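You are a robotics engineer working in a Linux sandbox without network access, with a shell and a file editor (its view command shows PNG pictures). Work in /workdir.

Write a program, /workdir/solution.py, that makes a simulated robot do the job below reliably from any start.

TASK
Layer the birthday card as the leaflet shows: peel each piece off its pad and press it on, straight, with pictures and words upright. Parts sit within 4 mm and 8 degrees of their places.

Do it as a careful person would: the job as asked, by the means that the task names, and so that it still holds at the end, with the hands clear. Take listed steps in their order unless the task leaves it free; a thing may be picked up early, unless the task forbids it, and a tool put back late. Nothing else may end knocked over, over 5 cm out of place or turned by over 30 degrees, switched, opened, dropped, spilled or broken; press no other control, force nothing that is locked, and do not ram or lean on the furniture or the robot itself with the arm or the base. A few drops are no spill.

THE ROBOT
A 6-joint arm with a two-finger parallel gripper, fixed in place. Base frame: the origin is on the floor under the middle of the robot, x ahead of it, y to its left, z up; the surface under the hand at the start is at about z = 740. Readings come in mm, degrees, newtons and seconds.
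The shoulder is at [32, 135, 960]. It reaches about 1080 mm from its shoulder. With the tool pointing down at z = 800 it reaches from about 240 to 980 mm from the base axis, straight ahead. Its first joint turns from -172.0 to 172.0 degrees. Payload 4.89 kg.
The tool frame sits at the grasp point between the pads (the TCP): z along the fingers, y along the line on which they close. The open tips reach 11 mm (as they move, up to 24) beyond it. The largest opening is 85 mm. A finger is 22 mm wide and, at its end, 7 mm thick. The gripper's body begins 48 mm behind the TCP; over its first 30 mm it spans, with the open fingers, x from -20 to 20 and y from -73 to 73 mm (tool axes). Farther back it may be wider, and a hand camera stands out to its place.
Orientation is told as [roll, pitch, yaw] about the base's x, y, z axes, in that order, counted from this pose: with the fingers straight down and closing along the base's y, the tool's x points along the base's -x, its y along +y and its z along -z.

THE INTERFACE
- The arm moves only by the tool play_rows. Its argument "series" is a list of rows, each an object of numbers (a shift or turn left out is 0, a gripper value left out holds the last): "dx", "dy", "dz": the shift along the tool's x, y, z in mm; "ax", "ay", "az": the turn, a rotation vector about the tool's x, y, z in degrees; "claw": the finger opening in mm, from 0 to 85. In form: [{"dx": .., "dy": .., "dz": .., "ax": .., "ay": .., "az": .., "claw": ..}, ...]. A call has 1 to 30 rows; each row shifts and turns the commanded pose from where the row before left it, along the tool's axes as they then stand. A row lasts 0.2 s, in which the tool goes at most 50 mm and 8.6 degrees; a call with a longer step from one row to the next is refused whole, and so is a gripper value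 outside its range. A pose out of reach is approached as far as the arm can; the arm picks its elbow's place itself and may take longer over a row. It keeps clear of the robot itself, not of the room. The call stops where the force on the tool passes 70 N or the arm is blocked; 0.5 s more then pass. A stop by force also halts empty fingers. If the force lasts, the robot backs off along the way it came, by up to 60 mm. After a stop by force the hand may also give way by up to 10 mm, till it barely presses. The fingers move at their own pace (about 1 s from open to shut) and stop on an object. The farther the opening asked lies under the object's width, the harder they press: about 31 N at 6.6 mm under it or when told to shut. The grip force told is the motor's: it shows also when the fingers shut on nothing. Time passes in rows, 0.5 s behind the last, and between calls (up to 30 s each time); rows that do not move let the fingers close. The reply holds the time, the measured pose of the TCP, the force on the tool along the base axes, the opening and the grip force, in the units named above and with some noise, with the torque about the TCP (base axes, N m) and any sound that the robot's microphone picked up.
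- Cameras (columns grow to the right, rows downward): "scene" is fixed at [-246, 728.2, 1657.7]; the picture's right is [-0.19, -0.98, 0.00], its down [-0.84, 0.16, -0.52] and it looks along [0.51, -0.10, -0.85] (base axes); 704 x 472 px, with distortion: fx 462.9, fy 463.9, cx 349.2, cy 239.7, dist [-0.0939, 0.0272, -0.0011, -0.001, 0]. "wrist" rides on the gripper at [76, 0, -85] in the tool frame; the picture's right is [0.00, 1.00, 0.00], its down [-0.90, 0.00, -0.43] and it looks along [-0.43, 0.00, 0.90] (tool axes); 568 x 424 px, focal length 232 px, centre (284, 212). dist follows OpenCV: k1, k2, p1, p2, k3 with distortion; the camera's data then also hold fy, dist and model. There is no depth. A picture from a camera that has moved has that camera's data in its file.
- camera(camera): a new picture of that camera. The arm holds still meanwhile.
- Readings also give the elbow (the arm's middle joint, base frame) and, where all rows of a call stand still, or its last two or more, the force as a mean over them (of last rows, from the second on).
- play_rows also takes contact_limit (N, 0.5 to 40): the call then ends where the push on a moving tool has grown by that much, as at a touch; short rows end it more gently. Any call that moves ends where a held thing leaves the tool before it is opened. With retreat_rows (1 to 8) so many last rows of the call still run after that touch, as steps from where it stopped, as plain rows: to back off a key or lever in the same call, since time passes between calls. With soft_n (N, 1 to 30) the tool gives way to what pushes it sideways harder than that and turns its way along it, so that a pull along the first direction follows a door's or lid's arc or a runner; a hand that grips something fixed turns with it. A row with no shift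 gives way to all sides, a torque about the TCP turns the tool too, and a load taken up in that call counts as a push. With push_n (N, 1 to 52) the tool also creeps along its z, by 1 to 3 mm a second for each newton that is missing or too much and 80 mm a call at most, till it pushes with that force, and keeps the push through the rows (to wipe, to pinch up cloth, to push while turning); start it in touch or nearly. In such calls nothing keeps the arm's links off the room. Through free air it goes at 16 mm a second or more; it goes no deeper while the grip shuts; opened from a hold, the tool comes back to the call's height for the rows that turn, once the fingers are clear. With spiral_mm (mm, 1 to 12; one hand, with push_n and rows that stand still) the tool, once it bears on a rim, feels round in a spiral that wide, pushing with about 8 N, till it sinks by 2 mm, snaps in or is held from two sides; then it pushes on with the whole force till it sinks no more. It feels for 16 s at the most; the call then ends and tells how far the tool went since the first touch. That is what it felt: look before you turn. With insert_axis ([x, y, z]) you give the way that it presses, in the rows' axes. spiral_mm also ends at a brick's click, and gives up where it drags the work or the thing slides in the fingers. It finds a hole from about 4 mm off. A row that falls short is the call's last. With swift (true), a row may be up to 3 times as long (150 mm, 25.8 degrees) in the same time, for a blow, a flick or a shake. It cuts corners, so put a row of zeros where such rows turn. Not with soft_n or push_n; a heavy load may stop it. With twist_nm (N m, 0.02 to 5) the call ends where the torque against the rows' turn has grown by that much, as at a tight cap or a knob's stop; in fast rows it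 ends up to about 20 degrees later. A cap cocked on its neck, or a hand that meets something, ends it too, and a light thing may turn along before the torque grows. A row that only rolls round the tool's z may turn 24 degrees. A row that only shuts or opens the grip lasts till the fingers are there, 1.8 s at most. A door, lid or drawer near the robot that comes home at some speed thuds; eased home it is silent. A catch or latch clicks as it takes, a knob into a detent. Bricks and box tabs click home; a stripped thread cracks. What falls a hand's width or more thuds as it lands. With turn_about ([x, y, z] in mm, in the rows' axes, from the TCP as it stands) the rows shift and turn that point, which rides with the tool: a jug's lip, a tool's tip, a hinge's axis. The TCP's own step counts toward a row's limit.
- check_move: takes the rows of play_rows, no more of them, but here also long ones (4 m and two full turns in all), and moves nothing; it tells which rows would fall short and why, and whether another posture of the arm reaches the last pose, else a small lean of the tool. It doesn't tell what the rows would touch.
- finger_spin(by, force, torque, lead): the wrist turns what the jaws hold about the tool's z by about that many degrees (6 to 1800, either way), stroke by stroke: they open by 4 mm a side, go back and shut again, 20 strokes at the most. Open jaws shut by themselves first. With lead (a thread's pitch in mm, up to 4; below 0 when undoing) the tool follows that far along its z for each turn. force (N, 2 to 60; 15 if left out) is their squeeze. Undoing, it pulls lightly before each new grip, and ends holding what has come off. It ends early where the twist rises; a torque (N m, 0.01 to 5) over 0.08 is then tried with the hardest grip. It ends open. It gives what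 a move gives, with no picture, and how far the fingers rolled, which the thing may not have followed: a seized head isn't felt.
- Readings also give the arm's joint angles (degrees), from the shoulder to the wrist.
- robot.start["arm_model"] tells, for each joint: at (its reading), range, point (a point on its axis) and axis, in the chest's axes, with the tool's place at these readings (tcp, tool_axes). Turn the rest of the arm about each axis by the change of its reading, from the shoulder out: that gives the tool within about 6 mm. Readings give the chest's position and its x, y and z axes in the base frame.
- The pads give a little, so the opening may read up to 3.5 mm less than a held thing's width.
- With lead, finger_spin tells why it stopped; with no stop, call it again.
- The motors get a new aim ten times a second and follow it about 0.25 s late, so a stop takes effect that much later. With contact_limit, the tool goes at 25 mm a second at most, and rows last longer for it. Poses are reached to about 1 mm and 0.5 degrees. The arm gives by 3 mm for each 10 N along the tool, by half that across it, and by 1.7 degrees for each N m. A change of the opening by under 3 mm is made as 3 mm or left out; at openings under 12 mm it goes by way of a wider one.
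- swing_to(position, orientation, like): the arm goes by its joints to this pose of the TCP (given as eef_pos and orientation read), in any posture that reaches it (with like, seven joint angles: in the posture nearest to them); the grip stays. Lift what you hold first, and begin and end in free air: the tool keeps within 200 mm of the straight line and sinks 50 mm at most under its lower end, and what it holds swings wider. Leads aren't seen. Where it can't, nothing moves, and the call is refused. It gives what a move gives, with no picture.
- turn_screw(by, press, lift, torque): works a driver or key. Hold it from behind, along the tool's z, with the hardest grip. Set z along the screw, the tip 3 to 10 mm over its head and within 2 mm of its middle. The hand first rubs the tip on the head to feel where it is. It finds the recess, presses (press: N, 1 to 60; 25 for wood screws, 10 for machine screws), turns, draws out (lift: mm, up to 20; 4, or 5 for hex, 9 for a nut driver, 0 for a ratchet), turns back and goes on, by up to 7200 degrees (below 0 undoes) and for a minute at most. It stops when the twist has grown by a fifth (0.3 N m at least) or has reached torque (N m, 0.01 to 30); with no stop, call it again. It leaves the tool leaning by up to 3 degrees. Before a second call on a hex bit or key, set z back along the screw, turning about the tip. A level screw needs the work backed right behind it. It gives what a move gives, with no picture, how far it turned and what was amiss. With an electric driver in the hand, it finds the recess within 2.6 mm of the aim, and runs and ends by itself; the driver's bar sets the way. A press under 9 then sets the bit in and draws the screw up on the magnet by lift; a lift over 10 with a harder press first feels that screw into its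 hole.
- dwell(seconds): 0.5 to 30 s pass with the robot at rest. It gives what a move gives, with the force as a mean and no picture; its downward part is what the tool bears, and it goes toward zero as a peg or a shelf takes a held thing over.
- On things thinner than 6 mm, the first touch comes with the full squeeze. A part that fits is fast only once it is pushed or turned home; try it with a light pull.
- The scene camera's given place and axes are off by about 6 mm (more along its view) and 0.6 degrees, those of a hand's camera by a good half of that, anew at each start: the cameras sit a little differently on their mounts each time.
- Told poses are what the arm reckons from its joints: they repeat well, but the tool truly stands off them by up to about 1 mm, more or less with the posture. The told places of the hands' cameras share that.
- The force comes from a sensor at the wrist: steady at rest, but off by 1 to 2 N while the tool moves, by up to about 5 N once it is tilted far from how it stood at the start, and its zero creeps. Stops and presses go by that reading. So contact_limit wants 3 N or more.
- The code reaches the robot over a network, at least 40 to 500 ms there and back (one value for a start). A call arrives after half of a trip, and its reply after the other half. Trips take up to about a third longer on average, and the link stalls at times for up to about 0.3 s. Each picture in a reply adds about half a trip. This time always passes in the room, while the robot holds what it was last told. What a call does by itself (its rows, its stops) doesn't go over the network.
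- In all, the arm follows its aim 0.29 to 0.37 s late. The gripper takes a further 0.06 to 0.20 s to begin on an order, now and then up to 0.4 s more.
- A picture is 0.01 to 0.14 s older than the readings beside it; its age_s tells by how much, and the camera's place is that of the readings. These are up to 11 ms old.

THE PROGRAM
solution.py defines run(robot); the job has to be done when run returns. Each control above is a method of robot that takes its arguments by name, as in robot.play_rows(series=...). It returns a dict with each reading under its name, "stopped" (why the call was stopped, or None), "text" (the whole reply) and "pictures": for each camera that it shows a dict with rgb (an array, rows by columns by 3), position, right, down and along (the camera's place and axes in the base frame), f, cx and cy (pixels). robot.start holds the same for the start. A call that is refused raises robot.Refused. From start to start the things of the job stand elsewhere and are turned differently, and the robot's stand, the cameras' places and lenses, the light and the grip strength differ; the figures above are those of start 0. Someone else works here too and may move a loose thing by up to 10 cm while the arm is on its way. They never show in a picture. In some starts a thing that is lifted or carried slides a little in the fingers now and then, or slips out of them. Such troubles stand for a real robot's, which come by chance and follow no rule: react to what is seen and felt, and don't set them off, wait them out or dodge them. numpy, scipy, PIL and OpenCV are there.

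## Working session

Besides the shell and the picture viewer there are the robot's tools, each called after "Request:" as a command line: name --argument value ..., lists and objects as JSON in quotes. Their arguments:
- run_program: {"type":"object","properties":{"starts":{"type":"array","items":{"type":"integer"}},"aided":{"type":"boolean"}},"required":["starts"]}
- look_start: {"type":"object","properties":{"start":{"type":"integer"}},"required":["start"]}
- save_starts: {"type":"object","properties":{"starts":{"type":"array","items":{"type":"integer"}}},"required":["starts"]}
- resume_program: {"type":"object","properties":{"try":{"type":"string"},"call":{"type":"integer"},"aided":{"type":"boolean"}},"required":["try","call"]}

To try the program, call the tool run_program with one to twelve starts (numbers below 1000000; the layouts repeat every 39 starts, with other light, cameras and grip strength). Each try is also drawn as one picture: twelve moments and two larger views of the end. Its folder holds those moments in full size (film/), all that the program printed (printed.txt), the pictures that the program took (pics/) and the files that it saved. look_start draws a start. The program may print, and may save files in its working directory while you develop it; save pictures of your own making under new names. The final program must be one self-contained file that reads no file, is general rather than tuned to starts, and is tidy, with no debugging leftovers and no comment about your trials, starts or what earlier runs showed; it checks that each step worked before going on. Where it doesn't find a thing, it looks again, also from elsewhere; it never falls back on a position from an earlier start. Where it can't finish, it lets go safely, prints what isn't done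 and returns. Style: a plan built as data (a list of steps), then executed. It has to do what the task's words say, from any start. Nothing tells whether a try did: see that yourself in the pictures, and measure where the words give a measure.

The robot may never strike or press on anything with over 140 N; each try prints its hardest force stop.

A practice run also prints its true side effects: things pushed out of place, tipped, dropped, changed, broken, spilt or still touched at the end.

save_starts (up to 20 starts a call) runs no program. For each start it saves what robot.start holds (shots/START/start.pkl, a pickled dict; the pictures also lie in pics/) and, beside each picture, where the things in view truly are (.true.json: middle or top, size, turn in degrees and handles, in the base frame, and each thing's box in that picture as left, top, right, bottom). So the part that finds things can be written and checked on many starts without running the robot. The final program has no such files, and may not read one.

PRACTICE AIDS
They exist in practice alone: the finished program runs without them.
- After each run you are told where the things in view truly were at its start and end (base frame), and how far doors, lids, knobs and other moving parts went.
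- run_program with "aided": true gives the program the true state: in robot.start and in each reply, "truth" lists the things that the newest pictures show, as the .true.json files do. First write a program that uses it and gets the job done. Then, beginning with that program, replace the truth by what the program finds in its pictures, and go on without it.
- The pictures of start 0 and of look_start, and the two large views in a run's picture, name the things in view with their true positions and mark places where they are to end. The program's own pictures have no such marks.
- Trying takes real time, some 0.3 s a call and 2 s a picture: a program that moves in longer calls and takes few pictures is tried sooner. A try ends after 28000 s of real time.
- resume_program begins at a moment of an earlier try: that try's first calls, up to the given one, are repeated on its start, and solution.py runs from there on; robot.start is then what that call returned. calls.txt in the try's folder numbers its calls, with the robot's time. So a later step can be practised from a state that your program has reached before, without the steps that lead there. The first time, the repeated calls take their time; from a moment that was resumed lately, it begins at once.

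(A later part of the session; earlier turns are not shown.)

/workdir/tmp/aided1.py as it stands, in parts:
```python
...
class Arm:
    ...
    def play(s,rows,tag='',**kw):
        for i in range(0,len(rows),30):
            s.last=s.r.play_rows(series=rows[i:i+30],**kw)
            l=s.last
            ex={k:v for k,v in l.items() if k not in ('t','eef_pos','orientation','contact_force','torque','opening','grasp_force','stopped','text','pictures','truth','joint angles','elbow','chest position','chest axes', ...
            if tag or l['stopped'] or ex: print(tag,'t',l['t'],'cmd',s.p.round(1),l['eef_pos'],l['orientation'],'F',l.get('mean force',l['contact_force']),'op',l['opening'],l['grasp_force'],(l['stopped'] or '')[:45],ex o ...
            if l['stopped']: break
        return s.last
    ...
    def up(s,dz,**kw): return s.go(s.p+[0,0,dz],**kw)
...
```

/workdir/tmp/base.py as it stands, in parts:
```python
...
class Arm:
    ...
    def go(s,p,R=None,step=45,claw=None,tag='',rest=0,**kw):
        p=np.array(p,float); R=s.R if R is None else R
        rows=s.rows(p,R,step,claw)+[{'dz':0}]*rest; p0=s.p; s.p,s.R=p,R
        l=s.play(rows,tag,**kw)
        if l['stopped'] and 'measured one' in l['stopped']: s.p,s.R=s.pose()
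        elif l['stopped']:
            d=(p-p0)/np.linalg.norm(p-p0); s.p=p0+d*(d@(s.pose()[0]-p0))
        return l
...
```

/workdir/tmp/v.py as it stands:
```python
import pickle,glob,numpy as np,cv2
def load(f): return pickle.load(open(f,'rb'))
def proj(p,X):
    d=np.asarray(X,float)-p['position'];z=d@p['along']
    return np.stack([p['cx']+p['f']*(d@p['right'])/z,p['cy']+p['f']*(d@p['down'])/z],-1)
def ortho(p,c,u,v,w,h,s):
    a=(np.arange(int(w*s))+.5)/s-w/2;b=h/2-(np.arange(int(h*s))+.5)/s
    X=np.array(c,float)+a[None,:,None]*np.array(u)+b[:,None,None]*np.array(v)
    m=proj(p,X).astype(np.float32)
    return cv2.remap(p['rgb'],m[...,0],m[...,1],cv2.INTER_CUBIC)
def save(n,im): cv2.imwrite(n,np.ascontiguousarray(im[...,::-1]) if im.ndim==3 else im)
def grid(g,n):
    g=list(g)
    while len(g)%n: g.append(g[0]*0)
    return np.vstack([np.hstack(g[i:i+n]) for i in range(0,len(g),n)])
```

Request:
run_program --starts '[30,10,1]' --aided true

```text
start 30: the program ran to its end; ended at 357 s after 201 calls; force stops 0; side effects: none; picture: runs/009_start30/film.png
truly, at the start (base frame, mm): floral mat middle [560.0, 355.0, 766.0], turned -90.0 degrees; dandelion tile middle [660.0, 355.0, 766.0], turned -90.0 degrees; floral mat middle [560.0, 437.0, 766.0], turned -90.0 degrees; dandelion tile middle [660.0, 437.0, 766.0], turned -90.0 degrees; floral mat middle [560.0, 519.0, 766.0], turned -90.0 degrees; dandelion tile middle [660.0, 519.0, 766.0], turned -90.0 degrees; mug topper middle [660.0, -75.0, 766.0], turned -90.0 degrees; purple butterfly topper middle [660.0, 5.0, 766.0], turned -90.0 degrees; yellow butterfly topper middle [660.0, -155.0, 766.0], turned -90.0 degrees; champagne foil strip middle [720.0, 255.0,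 766.0], turned -90.0 degrees; sentiment strip middle [720.0, 105.0, 766.0], turned -90.0 degrees; paper rose middle [560.0, 5.0, 769.0], turned -90.0 degrees; paper rose middle [560.0, -55.0, 769.0], turned -90.0 degrees; resin bow middle [560.0, -135.0, 768.0], turned -90.0 degrees
truly, at the end (base frame, mm): floral mat middle [588.0, 124.0, 763.0], turned -90.0 degrees; dandelion tile middle [588.0, 124.0, 767.0], turned -90.0 degrees; floral mat middle [588.0, 180.0, 763.0], turned -90.0 degrees; dandelion tile middle [587.0, 179.0, 767.0], turned -90.0 degrees; floral mat middle [588.0, 235.0, 763.0], turned -90.0 degrees; dandelion tile middle [587.0, 236.0, 767.0], turned -90.0 degrees; mug topper middle [588.0, 180.0, 771.0], turned -90.0 degrees; purple butterfly topper middle [581.0, 236.0, 771.0], turned -90.0 degrees; yellow butterfly topper middle [581.0, 124.0, 771.0], turned -90.0 degrees; champagne foil strip middle [534.0, 180.0, 763.0], turned -90.0 degrees; sentiment strip middle [534.0, 180.0, 767.0], turned -90.0 degrees; paper rose middle [535.0, 253.0, 765.0], turned -90.0 degrees; paper rose middle [534.0, 107.0, 765.0], turned -90.0 degrees; resin bow middle [628.0, 178.0, 765.0], turned -90.0 degrees; penciled card blank middle [576.0, 180.0, 760.0], turned -90.0 degrees; card making board middle [630.0, 180.0, 752.0], turned -90.0 degrees
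581.0, 122.6, 792.5] [0.0, 0.2, -90.2] F [0.4, 0.0, 0.9] op 26.0 19.8 stopped in row 7: the force on the tool chang 
 t 229.1 cmd [581.  124.  790.3] [580.9, 122.5, 796.1] [0.0, 0.2, -90.2] F [0.3, -0.1, 1.0] op 0.0 31.9 stopped in row 12: the force on the tool chan 
> yellow 0 op (26.0, 19.8) rel [0.0, 0.0, 771.0] end [0.0, 0.0, 771.0] 0.0 0 top 772.8 10.58 
 t 245.6 cmd [534.  180.  778.2] [533.5, 178.3, 784.5] [0.0, 0.2, -90.1] F [-1.0, 0.0, 0.6] op 26.0 18.7 stopped in row 6: the force on the tool chang 
 t 253.4 cmd [534.  180.  782.3] [534.1, 178.4, 788.3] [0.0, 0.2, -90.1] F [-0.8, 0.3, 1.0] op 0.0 31.7 stopped in row 12: the force on the tool chan 
> foil 0 op (26.0, 19.7) rel [0.0, 0.0, 763.0] end [0.0, 0.0, 763.0] 0.0 0 top 765.0 11.1 
 t 269.7 cmd [534.  180.  782.5] [533.9, 178.3, 788.6] [0.0, 0.3, -90.1] F [0.1, 0.5, 1.1] op 18.9 19.5 stopped in row 7: the force on the tool chang 
 t 277.5 cmd [534.  180.  786.3] [533.8, 178.4, 792.4] [0.0, 0.3, -90.1] F [-0.6, 1.2, 1.0] op 0.0 32.1 stopped in row 12: the force on the tool chan 
> sent 0 op (18.9, 19.7) rel [0.0, 0.0, 767.0] end [0.0, 0.0, 767.0] 0.0 0 top 769.1 10.74 
 t 296.3 cmd [629.5 180.  777. ] [630.0, 177.9, 783.2] [0.0, -0.3, -0.2] F [-0.4, 0.4, 0.7] op 38.8 19.5 stopped in row 8: the force on the tool chang 
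 t 304.2 cmd [627.  180.  782.3] [627.1, 177.9, 791.8] [0.0, -0.2, -0.2] F [-0.1, 0.7, 0.9] op 0.0 30.6 stopped in row 9: the force on the tool chang 
> bow 0 op (38.8, 20.0) rel [2.0, 1.0, 765.0] end [2.0, 1.0, 765.0] 0.0 0 top 768.5 10.02 
 t 322.0 cmd [534.  253.  778.5] [534.2, 251.6, 784.8] [0.2, 0.1, -89.9] F [0.0, 0.5, 0.6] op 19.2 20.1 stopped in row 7: the force on the tool chang 
 t 328.9 cmd [534.  253.  782.3] [534.5, 251.6, 793.4] [0.2, 0.1, -89.9] F [-0.5, 0.9, 0.5] op 0.0 32.6 stopped in row 8: the force on the tool chang 
> rose 0 op (19.2, 20.1) rel [0.0, 1.0, 765.0] end [0.0, 1.0, 765.0] 0.0 0 top 770.1 9.96 
 t 344.9 cmd [534.  107.  778.5] [534.1, 105.1, 784.7] [0.2, 0.1, -89.9] F [0.0, 0.6, 0.2] op 19.2 19.9 stopped in row 6: the force on the tool chang 
 t 352.4 cmd [534.  107.  782.3] [533.9, 105.0, 793.6] [0.2, 0.1, -89.9] F [-0.6, 0.5, 0.5] op 0.0 32.5 stopped in row 8: the force on the tool chang 
> rose 0 op (19.2, 19.4) rel [0.0, 0.0, 765.0] end [0.0, 0.0, 765.0] 0.0 0 top 770.3 10.68 
      truth end ['paper rose', [534.0, 107.0, 765.0], -90.0, 0, [761.0, 770.0]]
      truth end ['penciled card blank', [576.0, 180.0, 760.0], -90.0, 0, [759.0, 761.0]]

start 10: the program ran to its end; ended at 436 s after 201 calls; force stops 0; side effects: none; picture: runs/009_start10/film.png
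truly, at the start (base frame, mm): floral mat middle [216.0, 788.0, 766.0], turned -45.0 degrees; dandelion tile middle [286.0, 859.0, 766.0], turned -45.0 degrees; floral mat middle [158.0, 846.0, 766.0], turned -45.0 degrees; dandelion tile middle [228.0, 917.0, 766.0], turned -45.0 degrees; floral mat middle [100.0, 904.0, 766.0], turned -45.0 degrees; dandelion tile middle [170.0, 975.0, 766.0], turned -45.0 degrees; mug topper middle [590.0, 555.0, 766.0], turned -45.0 degrees; purple butterfly topper middle [534.0, 612.0, 766.0], turned -45.0 degrees; yellow butterfly topper middle [647.0, 499.0, 766.0], turned -45.0 degrees; champagne foil strip middle [400.0, 831.0, 766.0], turned -45.0 degrees; sentiment strip middle [506.0, 725.0, 766.0], turned -45.0 degrees; paper rose middle [463.0, 541.0, 769.0], turned -45.0 degrees; paper rose middle [506.0, 499.0, 769.0], turned -45.0 degrees; resin bow middle [562.0, 442.0, 768.0], turned -45.0 degrees
truly, at the end (base frame, mm): floral mat middle [399.0, 646.0, 763.0], turned -45.0 degrees; dandelion tile middle [399.0, 646.0, 767.0], turned -45.0 degrees; floral mat middle [358.0, 686.0, 763.0], turned -45.0 degrees; dandelion tile middle [358.0, 686.0, 767.0], turned -45.0 degrees; floral mat middle [320.0, 725.0, 763.0], turned -45.0 degrees; dandelion tile middle [319.0, 725.0, 767.0], turned -45.0 degrees; mug topper middle [347.0, 671.0, 771.0], turned -43.0 degrees; purple butterfly topper middle [316.0, 721.0, 771.0], turned -45.0 degrees; yellow butterfly topper middle [395.0, 641.0, 771.0], turned -45.0 degrees; champagne foil strip middle [321.0, 648.0, 763.0], turned -45.0 degrees; sentiment strip middle [322.0, 647.0, 767.0], turned -45.0 degrees; paper rose middle [271.0, 700.0, 765.0], turned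 -45.0 degrees; paper rose middle [374.0, 596.0, 765.0], turned -45.0 degrees; resin bow middle [386.0, 713.0, 765.0], turned -45.0 degrees; penciled card blank middle [350.0, 676.0, 760.0], turned -45.0 degrees; card making board middle [389.0, 714.0, 752.0], turned -45.0 degrees
2: the force on the tool chan 
> yellow 0 op (25.9, 16.9) rel [0.5, 1.8, 771.0] end [0.5, 1.8, 771.0] 0.0 0 top 773.2 8.37 
 t 297.8 cmd [321.5 646.4 778.2] [321.6, 647.3, 788.3] [-0.1, 0.2, -45.0] F [0.5, 0.1, -0.8] op 25.9 17.4 stopped in row 3: the force on the tool chang 
 t 308.1 cmd [321.5 646.4 782.3] [321.6, 647.2, 788.4] [-0.1, 0.2, -45.0] F [1.0, 0.2, 0.1] op 0.0 19.4 stopped in row 14: the force on the tool chan 
> foil 0 op (25.9, 17.2) rel [-0.8, 1.4, 763.0] end [-0.8, 1.4, 763.0] 0.0 0 top 765.1 8.57 
 t 327.4 cmd [321.5 646.4 782.5] [321.9, 647.1, 788.6] [-0.1, -0.1, -45.0] F [-0.5, 0.3, 1.2] op 18.9 17.2 stopped in row 6: the force on the tool chang 
 t 337.6 cmd [321.5 646.4 786.3] [321.9, 647.0, 792.5] [-0.1, -0.1, -45.0] F [0.5, -0.2, 1.5] op 0.0 15.5 stopped in row 12: the force on the tool chan 
> sent 0 op (18.9, 16.8) rel [-0.0, 0.7, 767.0] end [-0.0, 0.7, 767.0] 0.0 0 top 769.2 9.6 
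 t 360.5 cmd [389. 714. 777.] [388.9, 715.0, 785.4] [0.1, 0.0, 45.0] F [0.0, 0.0, 0.0] op 38.9 16.7 stopped in row 6: the force on the tool chang 
 t 370.3 cmd [387.3 712.2 782.3] [387.8, 713.1, 791.9] [0.1, 0.0, 45.0] F [0.6, -0.5, 0.2] op 0.0 20.2 stopped in row 8: the force on the tool chang 
> bow 0 op (38.9, 17.3) rel [-0.8, 0.4, 765.0] end [-1.5, -0.3, 765.0] 0.0 0 top 768.6 7.86 ('SLID', [([0.4, -3.4, -18.4], 0.0, 0, 38.9, 17.3), ([0.3, -3.3, -19.2], 0.0, 0, 38.9, 17.6), ([-0.1, -3.5, -20.8], 0.0, 0, 38.9, 17.4), ([-0.4, -3.4, -20.5], 0.0, 0, 38.9, 17.2), ([-0.6, -3.5, -20.4], 0.0, 0, 38.9, 16.7)])
 t 391.4 cmd [269.9 698.1 778.5] [270.1, 699.9, 784.5] [-0.1, 0.1, -45.1] F [0.4, -0.1, 0.1] op 19.7 16.9 stopped in row 7: the force on the tool chang 
 t 400.8 cmd [269.9 698.1 782.3] [270.2, 699.7, 793.4] [-0.1, 0.1, -45.1] F [-0.1, -0.1, 0.1] op 0.0 19.6 stopped in row 8: the force on the tool chang 
> rose 0 op (19.7, 17.1) rel [-0.6, 2.2, 765.0] end [-0.6, 2.2, 765.0] 0.0 0 top 770.1 8.21 
 t 420.6 cmd [373.1 594.8 778.5] [373.8, 596.3, 784.8] [-0.1, 0.1, -45.1] F [-0.2, -0.1, 1.0] op 19.7 17.2 stopped in row 7: the force on the tool chang 
 t 429.6 cmd [373.1 594.8 782.3] [373.3, 596.6, 793.4] [-0.1, 0.1, -45.1] F [0.2, -0.6, 0.1] op 0.0 16.4 stopped in row 8: the force on the tool chang 
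> rose 0 op (19.7, 16.6) rel [-0.2, 1.4, 765.0] end [-0.2, 1.4, 765.0] 0.0 0 top 770.1 8.22 
      truth end ['paper rose', [374.0, 596.0, 765.0], -45.0, 0, [761.0, 770.0]]
      truth end ['penciled card blank', [350.0, 676.0, 760.0], -45.0, 0, [759.0, 761.0]]

start 1: the program ran to its end; ended at 365 s after 201 calls; force stops 0; side effects: none; picture: runs/009_start1/film.png
truly, at the start (base frame, mm): floral mat middle [145.0, 788.0, 766.0], turned -45.0 degrees; dandelion tile middle [216.0, 859.0, 766.0], turned -45.0 degrees; floral mat middle [87.0, 846.0, 766.0], turned -45.0 degrees; dandelion tile middle [158.0, 917.0, 766.0], turned -45.0 degrees; floral mat middle [29.0, 904.0, 766.0], turned -45.0 degrees; dandelion tile middle [100.0, 975.0, 766.0], turned -45.0 degrees; mug topper middle [519.0, 555.0, 766.0], turned -45.0 degrees; purple butterfly topper middle [463.0, 612.0, 766.0], turned -45.0 degrees; yellow butterfly topper middle [576.0, 499.0, 766.0], turned -45.0 degrees; champagne foil strip middle [329.0, 831.0, 766.0], turned -45.0 degrees; sentiment strip middle [435.0, 725.0, 766.0], turned -45.0 degrees; paper rose middle [392.0, 541.0, 769.0], turned -45.0 degrees; paper rose middle [435.0, 499.0, 769.0], turned -45.0 degrees; resin bow middle [491.0, 442.0, 768.0], turned -45.0 degrees
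truly, at the end (base frame, mm): floral mat middle [346.0, 625.0, 765.0], turned -34.0 degrees; dandelion tile middle [346.0, 625.0, 769.0], turned -34.0 degrees; floral mat middle [299.0, 657.0, 764.0], turned -34.0 degrees; dandelion tile middle [298.0, 656.0, 769.0], turned -34.0 degrees; floral mat middle [253.0, 688.0, 764.0], turned -34.0 degrees; dandelion tile middle [251.0, 687.0, 768.0], turned -34.0 degrees; mug topper middle [298.0, 656.0, 773.0], turned -34.0 degrees; purple butterfly topper middle [248.0, 683.0, 772.0], turned -34.0 degrees; yellow butterfly topper middle [341.0, 619.0, 773.0], turned -34.0 degrees; champagne foil strip middle [268.0, 611.0, 765.0], turned -34.0 degrees; sentiment strip middle [268.0, 611.0, 769.0], turned -34.0 degrees; paper rose middle [199.0, 699.0, 763.0], turned -45.0 degrees; paper rose middle [302.0, 596.0, 776.0], turned -45.0 degrees; resin bow middle [318.0, 714.0, 764.0], turned -41.0 degrees; penciled card blank middle [291.0, 645.0, 762.0], turned -34.0 degrees; card making board middle [318.0, 714.0, 752.0], turned -45.0 degrees
] [-0.1, 0.0, -44.9] F [0.0, 0.4, 0.7] op 0.0 18.1 stopped in row 13: the force on the tool chan 
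> yellow 0 op (25.9, 17.8) rel [-0.9, 0.4, 771.0] end [-0.9, 0.4, 771.0] 0.0 0 top 773.1 8.57 
 t 252.2 cmd [250.5 646.4 778.2] [251.0, 645.2, 784.6] [-0.1, 0.0, -44.9] F [-0.4, 0.8, 1.3] op 25.9 18.3 stopped in row 7: the force on the tool chang 
 t 261.0 cmd [250.5 646.4 782.3] [251.1, 645.1, 788.3] [-0.1, 0.0, -44.9] F [0.4, 0.3, 0.3] op 0.0 18.3 stopped in row 12: the force on the tool chan 
> foil 0 op (25.9, 17.7) rel [0.7, 0.0, 763.0] end [0.7, 0.0, 763.0] 0.0 0 top 765.0 8.76 
 t 277.4 cmd [250.5 646.4 782.5] [250.9, 645.3, 788.9] [-0.1, 0.0, -44.9] F [-0.8, 0.8, 1.0] op 18.9 17.8 stopped in row 7: the force on the tool chang 
 t 286.4 cmd [250.5 646.4 786.3] [251.0, 645.2, 792.5] [-0.1, 0.0, -44.9] F [-0.5, 0.2, 1.2] op 0.0 18.3 stopped in row 14: the force on the tool chan 
> sent 0 op (18.9, 17.6) rel [-0.0, -0.7, 767.0] end [-0.0, -0.7, 788.0] 0.0 12 top 769.2 8.94 
 t 305.2 cmd [318. 714. 777.] [318.2, 712.3, 784.4] [-0.2, -0.2, 45.1] F [0.4, 0.5, 2.2] op 38.8 17.3 stopped in row 8: the force on the tool chang 
 t 312.6 cmd [316.3 712.2 782.3] [316.9, 710.4, 792.3] [-0.2, -0.2, 45.1] F [-0.3, 0.6, 2.3] op 0.0 14.5 stopped in row 9: the force on the tool chang 
> bow 0 op (38.8, 17.4) rel [0.7, 0.4, 765.0] end [0.7, 0.4, 765.0] 1.0 9 top 769.0 8.78 
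 t 331.0 cmd [198.9 698.1 778.5] [199.8, 697.4, 782.8] [0.1, 0.1, -44.8] F [-0.3, -0.3, 1.1] op 19.2 17.2 stopped in row 9: the force on the tool chang 
 t 338.4 cmd [198.9 698.1 782.3] [199.5, 697.3, 791.8] [0.1, 0.1, -44.8] F [-0.7, 0.7, 1.2] op 0.0 20.5 stopped in row 9: the force on the tool chang 
> rose 0 op (19.2, 17.5) rel [-0.6, 0.7, 763.0] end [-0.6, 0.7, 763.0] 0.0 0 top 768.5 9.03 
 t 354.0 cmd [302.1 594.8 778.5] [303.0, 594.1, 794.5] [-0.2, 0.3, -44.8] F [-0.6, 0.4, 2.5] op 19.2 17.7 stopped in row 3: the force on the tool chang 
 t 360.4 cmd [302.1 594.8 782.3] [303.0, 594.6, 803.3] [-0.1, -0.1, -45.2] F [-0.2, 0.3, 2.3] op 0.0 18.2 stopped in row 3: the force on the tool chang 
 t 363.6 cmd [302.1 594.8 815. ] [302.5, 594.2, 814.4] [-0.1, -0.1, -45.2] F [-0.1, 0.1, -0.7] op 0.0 20.4 stopped in row 1: the held thing left the too 
> rose 0 op (19.2, 18.1) rel [-0.2, -2.8, 775.0] end [-0.9, 0.7, 776.0] 0.0 1 top 780.0 9.43 
      truth end ['paper rose', [302.0, 596.0, 776.0], -45.0, 1, [771.0, 781.0]]
      truth end ['penciled card blank', [291.0, 645.0, 762.0], -34.0, 1, [759.0, 764.0]]
```

```bash
cd /workdir; cp solution.py tmp/aided1.py; head -2 $(ls -d runs/*|tail -1)/printed.txt; for d in $(ls -d runs/*|tail -3); do echo $d; grep '^>' $d/printed.txt; done
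```

```text
{'stopped': None, 'text': 'would fall short: row 1 (row 1: joint 3 at its end (1 is at the shoulder); short by 226.0 mm and 0.0 degrees; no clear posture reaches the last pose from here)', 'would fall short': 'row 1 (row 1: joint 3 at its end (1 is at the shoulder); short by 226.0 mm and 0.0 degrees; no clear posture reaches the last pose from here)', 'truth': [{'name': 'floral mat', 'centre': [560.0, 355.0, 766.0], 'size': [50.0, 56.0, 4.0], 'yaw': -90.0, 'tilt': 0, 'foot_top_z': [764.0, 768.0]}, {'name': 'dandelion tile', 'centre': [660.0, 355.0, 766.0], 'size': [42.0, 48.0, 4.0], 'yaw': -90.0, 'tilt': 0, 'foot_top_z': [764.0, 768.0]}, {'name': 'floral mat', 'centre': [560.0, 437.0, 766.0], 'size': [50.0, 56.0, 4.0], 'yaw': -90.0, 'tilt': 0, 'foot_top_z': [764.0, 768.0]}, {'name': 'dandelion tile', 'centre': [660.0, 437.0, 766.0], 'size': [42.0, 48.0, 4.0], 'yaw': -90.0, 'tilt': 0, 'foot_top_z': [764.0, 768.0]}, {'name': 'floral mat', 'centre': [560.0, 519.0, 766.0], 'size': [50.0, 56.0, 4.0], 'yaw': -90.0, 'tilt': 0, 'foot_top_z': [764.0, 768.0]}, {'name': 'dandelion tile', 'centre': [660.0, 519.0, 766.0], 'size': [42.0, 48.0, 4.0], 'yaw': -90.0, 'tilt': 0, 'foot_top_z': [764.0, 768.0]}, {'name': 'mug topper', 'centre': [660.0, -75.0, 766.0], 'size': [40.0, 39.0, 4.0], 'yaw': -90.0, 'tilt': 0, 'foot_top_z': [764.0, 768.0]}, {'name': 'purple butterfly topper', 'centre': [660.0, 5.0, 766.0], 'size': [32.0, 26.0, 4.0], 'yaw': -90.0, 'tilt': 0, 'foot_top_z': [764.0, 768.0]}, {'name': 'yellow butterfly topper', 'centre': [660.0, -155.0, 766.0], 'size': [32.0, 26.0, 4.0], 'yaw': -90.0, 'tilt': 0, 'foot_top_z': [764.0, 768.0]}, {'name': 'champagne foil strip', 'centre': [720.0, 255.0, 766.0], 'size': [116.0, 26.0, 4.0], 'yaw': -90.0, 'tilt': 0, 'foot_top_z': [764.0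, 768.0]}, {'name': 'sentiment strip', 'centre': [720.0, 105.0, 766.0], 'size': [108.0, 19.0, 4.0], 'yaw': -90.0, 'tilt': 0, 'foot_top_z': [764.0, 768.0]}, {'name': 'paper rose', 'centre': [560.0, 5.0, 769.0], 'size': [20.0, 20.0, 9.0], 'yaw': -90.0, 'tilt': 0, 'foot_top_z': [764.0, 773.0]}, {'name': 'paper rose', 'centre': [560.0, -55.0, 769.0], 'size': [20.0, 20.0, 9.0], 'yaw': -90.0, 'tilt': 0, 'foot_top_z': [764.0, 773.0]}, {'name': 'resin bow', 'centre': [560.0, -135.0, 768.0], 'size': [39.0, 16.0, 8.0], 'yaw': -90.0, 'tilt': 0, 'foot_top_z': [764.0, 772.0]}, {'name': 'penciled card blank', 'centre': [575.0, 180.0, 760.0], 'size': [178.0, 127.0, 2.0], 'yaw': -90.0, 'tilt': 0, 'foot_top_z': [759.0, 761.0]}, {'name': 'card making board', 'centre': [630.0, 180.0, 752.0], 'size': [800.0, 320.0, 24.0], 'yaw': -90.0, 'tilt': 0, 'foot_top_z': [740.0, 764.0]}], 'pictures': {}}
{'stopped': None, 'text': 'every row is in reach', 'every row is in reach': '', 'truth': [{'name': 'floral mat', 'centre': [560.0, 355.0, 766.0], 'size': [50.0, 56.0, 4.0], 'yaw': -90.0, 'tilt': 0, 'foot_top_z': [764.0, 768.0]}, {'name': 'dandelion tile', 'centre': [660.0, 355.0, 766.0], 'size': [42.0, 48.0, 4.0], 'yaw': -90.0, 'tilt': 0, 'foot_top_z': [764.0, 768.0]}, {'name': 'floral mat', 'centre': [560.0, 437.0, 766.0], 'size': [50.0, 56.0, 4.0], 'yaw': -90.0, 'tilt': 0, 'foot_top_z': [764.0, 768.0]}, {'name': 'dandelion tile', 'centre': [660.0, 437.0, 766.0], 'size': [42.0, 48.0, 4.0], 'yaw': -90.0, 'tilt': 0, 'foot_top_z': [764.0, 768.0]}, {'name': 'floral mat', 'centre': [560.0, 519.0, 766.0], 'size': [50.0, 56.0, 4.0], 'yaw': -90.0, 'tilt': 0, 'foot_top_z': [764.0, 768.0]}, {'name': 'dandelion tile', 'centre': [660.0, 519.0, 766.0], 'size': [42.0, 48.0, 4.0], 'yaw': -90.0, 'tilt': 0, 'foot_top_z':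 [764.0, 768.0]}, {'name': 'mug topper', 'centre': [660.0, -75.0, 766.0], 'size': [40.0, 39.0, 4.0], 'yaw': -90.0, 'tilt': 0, 'foot_top_z': [764.0, 768.0]}, {'name': 'purple butterfly topper', 'centre': [660.0, 5.0, 766.0], 'size': [32.0, 26.0, 4.0], 'yaw': -90.0, 'tilt': 0, 'foot_top_z': [764.0, 768.0]}, {'name': 'yellow butterfly topper', 'centre': [660.0, -155.0, 766.0], 'size': [32.0, 26.0, 4.0], 'yaw': -90.0, 'tilt': 0, 'foot_top_z': [764.0, 768.0]}, {'name': 'champagne foil strip', 'centre': [720.0, 255.0, 766.0], 'size': [116.0, 26.0, 4.0], 'yaw': -90.0, 'tilt': 0, 'foot_top_z': [764.0, 768.0]}, {'name': 'sentiment strip', 'centre': [720.0, 105.0, 766.0], 'size': [108.0, 19.0, 4.0], 'yaw': -90.0, 'tilt': 0, 'foot_top_z': [764.0, 768.0]}, {'name': 'paper rose', 'centre': [560.0, 5.0, 769.0], 'size': [20.0, 20.0, 9.0], 'yaw': -90.0, 'tilt': 0, 'foot_top_z': [764.0, 773.0]}, {'name': 'paper rose', 'centre': [560.0, -55.0, 769.0], 'size': [20.0, 20.0, 9.0], 'yaw': -90.0, 'tilt': 0, 'foot_top_z': [764.0, 773.0]}, {'name': 'resin bow', 'centre': [560.0, -135.0, 768.0], 'size': [39.0, 16.0, 8.0], 'yaw': -90.0, 'tilt': 0, 'foot_top_z': [764.0, 772.0]}, {'name': 'penciled card blank', 'centre': [575.0, 180.0, 760.0], 'size': [178.0, 127.0, 2.0], 'yaw': -90.0, 'tilt': 0, 'foot_top_z': [759.0, 761.0]}, {'name': 'card making board', 'centre': [630.0, 180.0, 752.0], 'size': [800.0, 320.0, 24.0], 'yaw': -90.0, 'tilt': 0, 'foot_top_z': [740.0, 764.0]}], 'pictures': {}}
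runs/009_start1
> floral 0 op (56.0, 17.6) rel [0.5, 1.5, 763.0] end [0.5, 1.5, 763.0] 0.0 0 top 765.3 9.0 
> floral 0 op (56.0, 17.7) rel [-0.0, 1.5, 763.0] end [-0.0, 1.5, 763.0] 0.0 0 top 765.3 8.5 
> floral 0 op (56.0, 18.2) rel [0.1, 2.2, 763.0] end [0.1, 2.2, 763.0] 0.0 0 top 765.5 8.45 
> dand 0 op (47.9, 18.4) rel [0.5, 1.5, 767.0] end [0.5, 1.5, 767.0] 0.0 0 top 769.4 8.72 
> dand 6 op (42.0, 17.5) rel [-0.0, 0.1, 767.0] end [-0.8, 0.8, 767.0] 0.0 0 top 769.5 8.64 
> dand 28 op (42.0, 18.3) rel [0.1, -0.6, 767.0] end [0.1, -0.6, 767.0] 0.0 0 top 769.4 9.0 
> purple 0 op (25.9, 18.5) rel [-0.6, 0.4, 771.0] end [-0.6, 0.4, 771.0] 0.0 0 top 773.6 8.89 
> mug 0 op (38.8, 16.2) rel [0.7, 0.8, 771.0] end [0.7, 0.8, 771.0] 0.0 0 top 773.2 9.13 
> yellow 0 op (25.9, 17.8) rel [-0.9, 0.4, 771.0] end [-0.9, 0.4, 771.0] 0.0 0 top 773.1 8.57 
> foil 0 op (25.9, 17.7) rel [0.7, 0.0, 763.0] end [0.7, 0.0, 763.0] 0.0 0 top 765.0 8.76 
> sent 0 op (18.9, 17.6) rel [-0.0, -0.7, 767.0] end [-0.0, -0.7, 788.0] 0.0 12 top 769.2 8.94 
> bow 0 op (38.8, 17.4) rel [0.7, 0.4, 765.0] end [0.7, 0.4, 765.0] 1.0 9 top 769.0 8.78 
> rose 0 op (19.2, 17.5) rel [-0.6, 0.7, 763.0] end [-0.6, 0.7, 763.0] 0.0 0 top 768.5 9.03 
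> rose 0 op (19.2, 18.1) rel [-0.2, -2.8, 775.0] end [-0.9, 0.7, 776.0] 0.0 1 top 780.0 9.43 
runs/009_start10
> floral 0 op (55.9, 17.4) rel [-0.2, 0.8, 763.0] end [-0.2, 0.8, 763.0] 0.0 0 top 765.0 7.81 
> floral 0 op (55.9, 17.4) rel [-1.5, 1.5, 763.0] end [-1.5, 1.5, 763.0] 0.0 0 top 765.0 8.02 
> floral 0 op (55.9, 17.1) rel [0.8, 1.5, 763.0] end [0.8, 1.5, 763.0] 0.0 0 top 765.1 8.41 
> dand 0 op (48.1, 17.1) rel [-0.2, 0.8, 767.0] end [-0.2, 0.8, 767.0] 0.0 0 top 769.2 8.42 
> dand 6 op (42.1, 16.9) rel [-0.8, 0.8, 767.0] end [-0.8, 0.8, 767.0] 0.0 0 top 769.1 8.51 
> dand 26 op (42.1, 17.6) rel [-0.6, 1.5, 767.0] end [-0.6, 1.5, 767.0] 0.0 0 top 769.2 8.66 
> purple 0 op (25.9, 16.7) rel [-0.6, 1.8, 771.0] end [-0.6, 1.8, 771.0] 0.0 0 top 773.1 8.16 
> mug 0 op (38.9, 17.3) rel [0.7, 5.0, 773.0] end [0.7, -12.0, 782.0] 1.0 42 top 786.7 8.67 
> yellow 0 op (25.9, 16.9) rel [0.5, 1.8, 771.0] end [0.5, 1.8, 771.0] 0.0 0 top 773.2 8.37 
> foil 0 op (25.9, 17.2) rel [-0.8, 1.4, 763.0] end [-0.8, 1.4, 763.0] 0.0 0 top 765.1 8.57 
> sent 0 op (18.9, 16.8) rel [-0.0, 0.7, 767.0] end [-0.0, 0.7, 767.0] 0.0 0 top 769.2 9.6 
> bow 0 op (38.9, 17.3) rel [-0.8, 0.4, 765.0] end [-1.5, -0.3, 765.0] 0.0 0 top 768.6 7.86 ('SLID', [([0.4, -3.4, -18.4], 0.0, 0, 38.9, 17.3), ([0.3, -3.3, -19.2], 0.0, 0, 38.9, 17.6), ([-0.1, -3.5, -20.8], 0.0, 0, 38.9, 17.4), ([-0.4, -3.4, -20.5], 0.0, 0, 38.9, 17.2), ([-0.6, -3.5, -20.4], 0.0, 0, 38.9, 16.7)])
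> rose 0 op (19.7, 17.1) rel [-0.6, 2.2, 765.0] end [-0.6, 2.2, 765.0] 0.0 0 top 770.1 8.21 
> rose 0 op (19.7, 16.6) rel [-0.2, 1.4, 765.0] end [-0.2, 1.4, 765.0] 0.0 0 top 770.1 8.22 
runs/009_start30
> floral 0 op (55.9, 20.3) rel [0.0, 1.0, 763.0] end [0.0, 1.0, 763.0] 0.0 0 top 765.0 10.23 
> floral 0 op (55.9, 19.6) rel [1.0, 1.0, 763.0] end [1.0, 1.0, 763.0] 0.0 0 top 765.0 9.78 
> floral 0 op (55.9, 19.4) rel [1.0, -0.0, 763.0] end [1.0, -0.0, 763.0] 0.0 0 top 765.1 9.97 
> dand 0 op (47.9, 20.2) rel [0.0, 0.0, 767.0] end [0.0, 1.0, 767.0] 0.0 0 top 769.0 10.01 
> dand 0 op (47.9, 20.0) rel [1.0, -0.0, 767.0] end [1.0, -0.0, 767.0] 0.0 0 top 769.2 9.8 
> dand 0 op (47.9, 19.6) rel [0.0, 0.0, 767.0] end [0.0, 0.0, 767.0] 0.0 0 top 769.1 9.85 
> purple 0 op (26.0, 19.9) rel [0.0, 0.0, 771.0] end [0.0, 0.0, 771.0] 0.0 0 top 773.0 9.9 
> mug 0 op (38.8, 19.4) rel [0.0, 1.0, 771.0] end [0.0, 2.0, 771.0] 0.0 0 top 773.1 10.28 
> yellow 0 op (26.0, 19.8) rel [0.0, 0.0, 771.0] end [0.0, 0.0, 771.0] 0.0 0 top 772.8 10.58 
> foil 0 op (26.0, 19.7) rel [0.0, 0.0, 763.0] end [0.0, 0.0, 763.0] 0.0 0 top 765.0 11.1 
> sent 0 op (18.9, 19.7) rel [0.0, 0.0, 767.0] end [0.0, 0.0, 767.0] 0.0 0 top 769.1 10.74 
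> bow 0 op (38.8, 20.0) rel [2.0, 1.0, 765.0] end [2.0, 1.0, 765.0] 0.0 0 top 768.5 10.02 
> rose 0 op (19.2, 20.1) rel [0.0, 1.0, 765.0] end [0.0, 1.0, 765.0] 0.0 0 top 770.1 9.96 
> rose 0 op (19.2, 19.4) rel [0.0, 0.0, 765.0] end [0.0, 0.0, 765.0] 0.0 0 top 770.3 10.68 
```

```bash
cd /workdir
cat tmp/base.py > solution.py; cat >> solution.py <<'E'
def run(robot):
    a=Arm(robot)
    def show(tag): print('>',tag,a.last['eef_pos'],a.last['opening'],a.last['grasp_force'],a.last['contact_force'],[(t['name'][:4],t['centre'],t['tilt']) for t in a.last['truth'] if t['name'][:4] in ('mug ','sent','penc')])
    robot.camera(camera='wrist'); a.play([{'dz':0}]); show('start')
    if a.last['opening']>10:
        a.play([{'claw':46}]); show('open'); robot.camera(camera='wrist')
        for i in range(3): a.last=robot.dwell(seconds=2); show('dwell')
        a.play([{'claw':54}]); show('open'); robot.camera(camera='wrist')
    a.up(10); show('up'); robot.camera(camera='wrist')
    for i in range(3): a.last=robot.dwell(seconds=2); show('dwell')
E
```

```text
(no output)
```

Request:
resume_program --try "009_start10" --call 108 --aided true

```text
start 10: the program ran to its end; ended at 268 s after 14 calls; force stops 0; side effects: bc mug is still touched; picture: runs/010_start10/film.png
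truly, at the start (base frame, mm): floral mat middle [216.0, 788.0, 766.0], turned -45.0 degrees; dandelion tile middle [286.0, 859.0, 766.0], turned -45.0 degrees; floral mat middle [158.0, 846.0, 766.0], turned -45.0 degrees; dandelion tile middle [228.0, 917.0, 766.0], turned -45.0 degrees; floral mat middle [100.0, 904.0, 766.0], turned -45.0 degrees; dandelion tile middle [170.0, 975.0, 766.0], turned -45.0 degrees; mug topper middle [590.0, 555.0, 766.0], turned -45.0 degrees; purple butterfly topper middle [534.0, 612.0, 766.0], turned -45.0 degrees; yellow butterfly topper middle [647.0, 499.0, 766.0], turned -45.0 degrees; champagne foil strip middle [400.0, 831.0, 766.0], turned -45.0 degrees; sentiment strip middle [506.0, 725.0, 766.0], turned -45.0 degrees; paper rose middle [463.0, 541.0, 769.0], turned -45.0 degrees; paper rose middle [506.0, 499.0, 769.0], turned -45.0 degrees; resin bow middle [562.0, 442.0, 768.0], turned -45.0 degrees
truly, at the end (base frame, mm): floral mat middle [399.0, 645.0, 763.0], turned -45.0 degrees; dandelion tile middle [399.0, 645.0, 767.0], turned -45.0 degrees; floral mat middle [359.0, 686.0, 763.0], turned -45.0 degrees; dandelion tile middle [359.0, 685.0, 767.0], turned -45.0 degrees; floral mat middle [320.0, 725.0, 763.0], turned -45.0 degrees; dandelion tile middle [320.0, 725.0, 767.0], turned -45.0 degrees; mug topper middle [367.0, 690.0, 778.0], turned -43.0 degrees; purple butterfly topper middle [316.0, 721.0, 771.0], turned -45.0 degrees; yellow butterfly topper middle [647.0, 499.0, 766.0], turned -45.0 degrees; champagne foil strip middle [400.0, 831.0, 766.0], turned -45.0 degrees; sentiment strip middle [506.0, 725.0, 766.0], turned -45.0 degrees; paper rose middle [463.0, 541.0, 769.0], turned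 -45.0 degrees; paper rose middle [506.0, 499.0, 769.0], turned -45.0 degrees; resin bow middle [562.0, 442.0, 768.0], turned -45.0 degrees; penciled card blank middle [350.0, 676.0, 760.0], turned -45.0 degrees; card making board middle [389.0, 714.0, 752.0], turned -45.0 degrees
> start [359.8, 685.2, 791.5] 38.9 17.6 [0.6, -0.4, 0.2] [('mug ', [361.0, 685.0, 774.0], 0), ('sent', [506.0, 725.0, 766.0], 0), ('penc', [350.0, 676.0, 760.0], 0)]
> open [359.8, 685.2, 791.4] 45.6 0.0 [0.4, -0.3, 0.1] [('mug ', [363.0, 687.0, 773.0], 6), ('sent', [506.0, 725.0, 766.0], 0), ('penc', [350.0, 676.0, 760.0], 0)]
> dwell [359.8, 685.2, 791.5] 45.6 0.0 [0.3, -0.2, -0.2] [('mug ', [363.0, 687.0, 773.0], 6), ('sent', [506.0, 725.0, 766.0], 0), ('penc', [350.0, 676.0, 760.0], 0)]
> dwell [359.8, 685.2, 791.4] 45.6 0.1 [0.7, -0.3, 0.1] [('mug ', [363.0, 687.0, 773.0], 6), ('sent', [506.0, 725.0, 766.0], 0), ('penc', [350.0, 676.0, 760.0], 0)]
> dwell [359.8, 685.2, 791.4] 45.6 0.1 [0.5, -0.6, -0.1] [('mug ', [363.0, 687.0, 773.0], 6), ('sent', [506.0, 725.0, 766.0], 0), ('penc', [350.0, 676.0, 760.0], 0)]
> open [359.8, 685.2, 791.5] 53.7 0.1 [0.3, -0.2, 0.1] [('mug ', [366.0, 689.0, 774.0], 8), ('sent', [506.0, 725.0, 766.0], 0), ('penc', [350.0, 676.0, 760.0], 0)]
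> up [360.0, 685.2, 801.0] 53.7 0.1 [0.5, 0.2, -0.5] [('mug ', [367.0, 690.0, 778.0], 23), ('sent', [506.0, 725.0, 766.0], 0), ('penc', [350.0, 676.0, 760.0], 0)]
> dwell [360.0, 685.3, 801.0] 53.7 0.0 [0.4, 0.4, -0.6] [('mug ', [367.0, 690.0, 778.0], 23), ('sent', [506.0, 725.0, 766.0], 0), ('penc', [350.0, 676.0, 760.0], 0)]
> dwell [360.0, 685.3, 801.0] 53.7 0.1 [0.7, 0.4, -0.4] [('mug ', [367.0, 690.0, 778.0], 23), ('sent', [506.0, 725.0, 766.0], 0), ('penc', [350.0, 676.0, 760.0], 0)]
> dwell [360.0, 685.3, 801.0] 53.7 0.0 [0.5, 0.6, -0.6] [('mug ', [367.0, 690.0, 778.0], 23), ('sent', [506.0, 725.0, 766.0], 0), ('penc', [350.0, 676.0, 760.0], 0)]
```

Request:
resume_program --try "009_start1" --call 156 --aided true

```text
start 1: the program ran to its end; ended at 299 s after 7 calls; force stops 0; side effects: none; picture: runs/011_start1/film.png
truly, at the start (base frame, mm): floral mat middle [145.0, 788.0, 766.0], turned -45.0 degrees; dandelion tile middle [216.0, 859.0, 766.0], turned -45.0 degrees; floral mat middle [87.0, 846.0, 766.0], turned -45.0 degrees; dandelion tile middle [158.0, 917.0, 766.0], turned -45.0 degrees; floral mat middle [29.0, 904.0, 766.0], turned -45.0 degrees; dandelion tile middle [100.0, 975.0, 766.0], turned -45.0 degrees; mug topper middle [519.0, 555.0, 766.0], turned -45.0 degrees; purple butterfly topper middle [463.0, 612.0, 766.0], turned -45.0 degrees; yellow butterfly topper middle [576.0, 499.0, 766.0], turned -45.0 degrees; champagne foil strip middle [329.0, 831.0, 766.0], turned -45.0 degrees; sentiment strip middle [435.0, 725.0, 766.0], turned -45.0 degrees; paper rose middle [392.0, 541.0, 769.0], turned -45.0 degrees; paper rose middle [435.0, 499.0, 769.0], turned -45.0 degrees; resin bow middle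 [491.0, 442.0, 768.0], turned -45.0 degrees
truly, at the end (base frame, mm): floral mat middle [329.0, 645.0, 766.0], turned -45.0 degrees; dandelion tile middle [330.0, 645.0, 770.0], turned -45.0 degrees; floral mat middle [289.0, 686.0, 766.0], turned -45.0 degrees; dandelion tile middle [289.0, 685.0, 770.0], turned -45.0 degrees; floral mat middle [250.0, 725.0, 766.0], turned -45.0 degrees; dandelion tile middle [248.0, 723.0, 770.0], turned -45.0 degrees; mug topper middle [289.0, 684.0, 774.0], turned -45.0 degrees; purple butterfly topper middle [244.0, 720.0, 774.0], turned -45.0 degrees; champagne foil strip middle [250.0, 646.0, 769.0], turned -45.0 degrees; sentiment strip middle [250.0, 646.0, 773.0], turned -45.0 degrees; penciled card blank middle [280.0, 675.0, 763.0], turned -45.0 degrees; card making board middle [318.0, 714.0, 752.0], turned -45.0 degrees; birthday card leaflet middle [519.0, 911.0, 873.0], turned -46.0 degrees
> start [250.9, 645.5, 792.4] 0.0 18.1 [-1.7, -1.2, 8.9] [('mug ', [289.0, 684.0, 771.0], 0), ('sent', [250.0, 646.0, 767.0], 0), ('penc', [280.0, 676.0, 760.0], 0)]
> up [251.1, 645.3, 798.5] 0.0 22.0 [0.4, 0.7, -0.5] [('mug ', [289.0, 684.0, 774.0], 3), ('sent', [250.0, 646.0, 772.0], 3), ('penc', [280.0, 675.0, 763.0], 3)]
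> dwell [251.1, 645.3, 798.7] 0.0 21.7 [0.6, 0.6, -0.3] [('mug ', [289.0, 684.0, 774.0], 3), ('sent', [250.0, 646.0, 773.0], 3), ('penc', [280.0, 675.0, 763.0], 3)]
> dwell [251.1, 645.3, 798.7] 0.0 21.3 [0.6, 0.5, -0.3] [('mug ', [289.0, 684.0, 774.0], 3), ('sent', [250.0, 646.0, 773.0], 3), ('penc', [280.0, 675.0, 763.0], 3)]
> dwell [251.1, 645.3, 798.7] 0.0 22.3 [0.4, 0.7, -0.5] [('mug ', [289.0, 684.0, 774.0], 3), ('sent', [250.0, 646.0, 773.0], 3), ('penc', [280.0, 675.0, 763.0], 3)]
```

```bash
cd /workdir/tmp; python3 -c "
from v import *
F=sorted(glob.glob('../runs/010_start10/pics/*wrist.png'))[-4:]+sorted(glob.glob('../runs/011_start1/pics/*wrist.png'))[-2:]
cv2.imwrite('op.png',grid([cv2.resize(cv2.imread(f)[190:320,200:370],None,fx=3,fy=3,interpolation=cv2.INTER_CUBIC) for f in F],3))"
```

```text
(no output)
```

View /workdir/tmp/op.png

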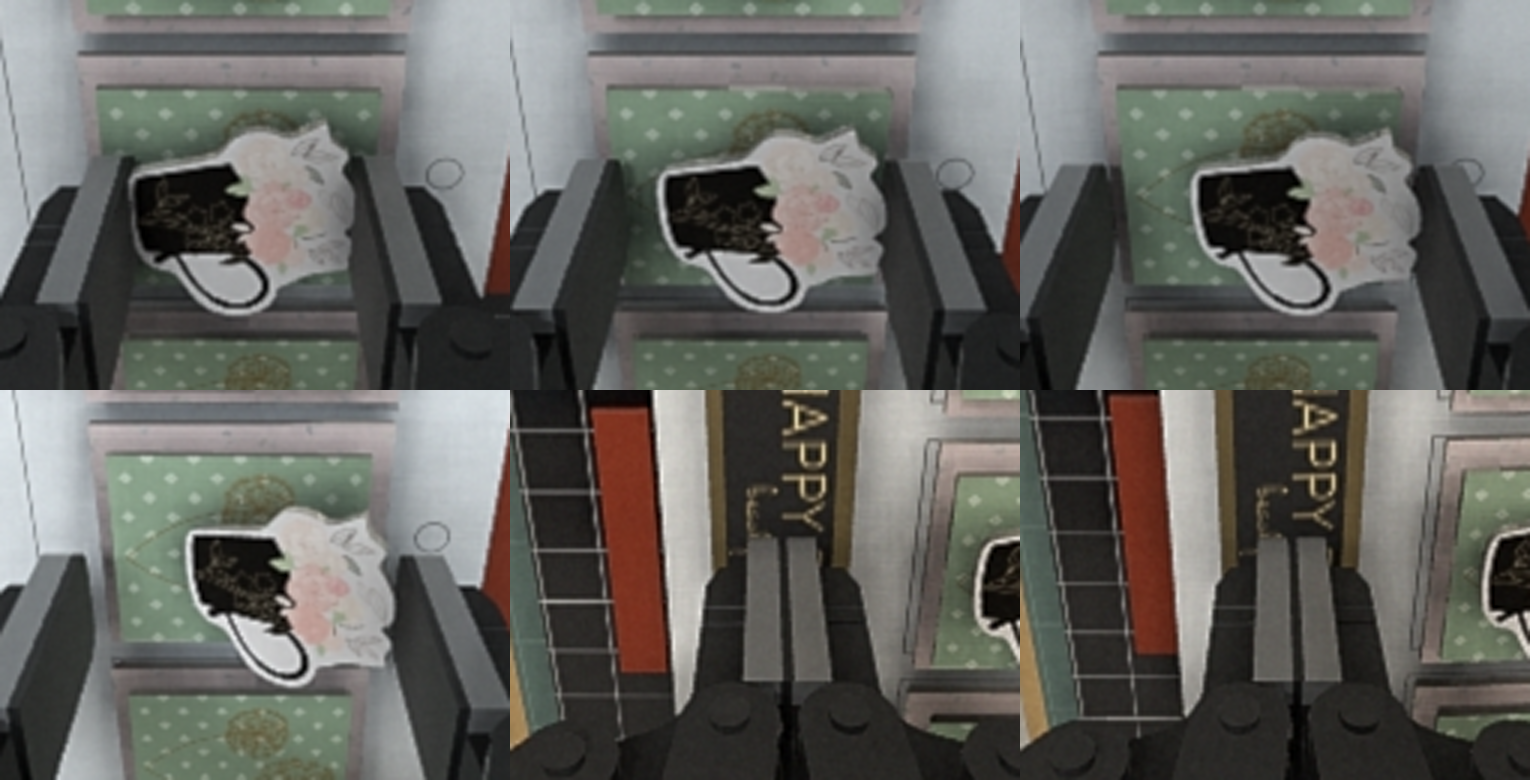

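```bash
cd /workdir; cat tmp/base.py > solution.py; cat >> solution.py <<'E'
def run(robot):
    a=Arm(robot)
    key='mug ' if a.last['opening']>10 else 'sent'
    def show(tag): print('>',tag,a.last['eef_pos'][2],a.last['opening'],[(t['centre'],t['yaw'],t['tilt']) for t in a.last['truth'] if t['name'][:4]==key])
    robot.camera(camera='wrist'); a.play([{'dz':0}]); show('start')
    if key=='mug ':
        for i in range(12):
            a.play([{'claw':43}]); show('open')
            a.go([*a.p[:2],791.5]); a.play([{'claw':36}]); a.up(2.5); show('  shut')
    else:
        a.up(7); show('up')
        a.play([{'claw':12}]); show('open')
        a.up(5); show('up')
E
```

```text
(no output)
```

Request:
resume_program --try "009_start10" --call 108 --aided true

```text
start 10: the program ran to its end; ended at 316 s after 50 calls; force stops 0; side effects: bc mug is still touched; picture: runs/012_start10/film.png
truly, at the start (base frame, mm): floral mat middle [216.0, 788.0, 766.0], turned -45.0 degrees; dandelion tile middle [286.0, 859.0, 766.0], turned -45.0 degrees; floral mat middle [158.0, 846.0, 766.0], turned -45.0 degrees; dandelion tile middle [228.0, 917.0, 766.0], turned -45.0 degrees; floral mat middle [100.0, 904.0, 766.0], turned -45.0 degrees; dandelion tile middle [170.0, 975.0, 766.0], turned -45.0 degrees; mug topper middle [590.0, 555.0, 766.0], turned -45.0 degrees; purple butterfly topper middle [534.0, 612.0, 766.0], turned -45.0 degrees; yellow butterfly topper middle [647.0, 499.0, 766.0], turned -45.0 degrees; champagne foil strip middle [400.0, 831.0, 766.0], turned -45.0 degrees; sentiment strip middle [506.0, 725.0, 766.0], turned -45.0 degrees; paper rose middle [463.0, 541.0, 769.0], turned -45.0 degrees; paper rose middle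 [506.0, 499.0, 769.0], turned -45.0 degrees; resin bow middle [562.0, 442.0, 768.0], turned -45.0 degrees
truly, at the end (base frame, mm): floral mat middle [399.0, 644.0, 763.0], turned -45.0 degrees; dandelion tile middle [398.0, 644.0, 767.0], turned -46.0 degrees; floral mat middle [358.0, 685.0, 763.0], turned -46.0 degrees; dandelion tile middle [358.0, 684.0, 767.0], turned -47.0 degrees; floral mat middle [321.0, 724.0, 763.0], turned -46.0 degrees; dandelion tile middle [320.0, 725.0, 767.0], turned -46.0 degrees; mug topper middle [363.0, 683.0, 773.0], turned -44.0 degrees; purple butterfly topper middle [317.0, 721.0, 771.0], turned -46.0 degrees; yellow butterfly topper middle [647.0, 499.0, 766.0], turned -45.0 degrees; champagne foil strip middle [400.0, 831.0, 766.0], turned -45.0 degrees; sentiment strip middle [506.0, 725.0, 766.0], turned -45.0 degrees; paper rose middle [463.0, 541.0, 769.0], turned -45.0 degrees; paper rose middle [506.0, 499.0, 769.0], turned -45.0 degrees; resin bow middle [562.0, 442.0, 768.0], turned -45.0 degrees; penciled card blank middle [350.0, 675.0, 760.0], turned -46.0 degrees; card making board middle [389.0, 714.0, 752.0], turned -45.0 degrees
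> start 791.5 38.9 [([361.0, 685.0, 774.0], -45.0, 0)]
> open 791.4 42.9 [([362.0, 686.0, 773.0], -43.0, 5)]
>   shut 793.4 38.9 [([361.0, 684.0, 775.0], -43.0, 5)]
> open 793.2 42.9 [([364.0, 684.0, 774.0], -37.0, 9)]
>   shut 793.3 39.7 [([362.0, 683.0, 773.0], -38.0, 0)]
> open 793.2 42.9 [([362.0, 683.0, 772.0], -39.0, 1)]
>   shut 793.5 39.7 [([362.0, 683.0, 773.0], -39.0, 0)]
> open 793.5 43.5 [([362.0, 683.0, 772.0], -39.0, 1)]
>   shut 793.6 39.2 [([363.0, 683.0, 773.0], -40.0, 0)]
> open 793.7 43.2 [([363.0, 683.0, 771.0], -41.0, 0)]
>   shut 793.8 39.2 [([363.0, 683.0, 773.0], -41.0, 0)]
> open 793.7 43.2 [([363.0, 683.0, 771.0], -41.0, 0)]
>   shut 793.8 38.9 [([363.0, 683.0, 773.0], -42.0, 0)]
> open 793.8 43.2 [([363.0, 683.0, 771.0], -42.0, 0)]
>   shut 793.4 38.9 [([363.0, 683.0, 773.0], -42.0, 0)]
> open 793.3 42.9 [([363.0, 683.0, 771.0], -42.0, 0)]
>   shut 793.7 38.9 [([363.0, 683.0, 773.0], -42.0, 0)]
> open 793.5 43.2 [([363.0, 683.0, 771.0], -43.0, 0)]
>   shut 793.2 38.9 [([363.0, 683.0, 773.0], -43.0, 0)]
> open 793.7 42.9 [([363.0, 683.0, 771.0], -43.0, 0)]
>   shut 793.6 38.9 [([362.0, 683.0, 773.0], -43.0, 0)]
> open 793.4 42.9 [([362.0, 683.0, 771.0], -44.0, 0)]
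>   shut 793.5 38.9 [([362.0, 683.0, 773.0], -44.0, 0)]
> open 793.3 42.9 [([362.0, 683.0, 771.0], -44.0, 0)]
>   shut 793.6 38.9 [([363.0, 683.0, 773.0], -44.0, 0)]
```

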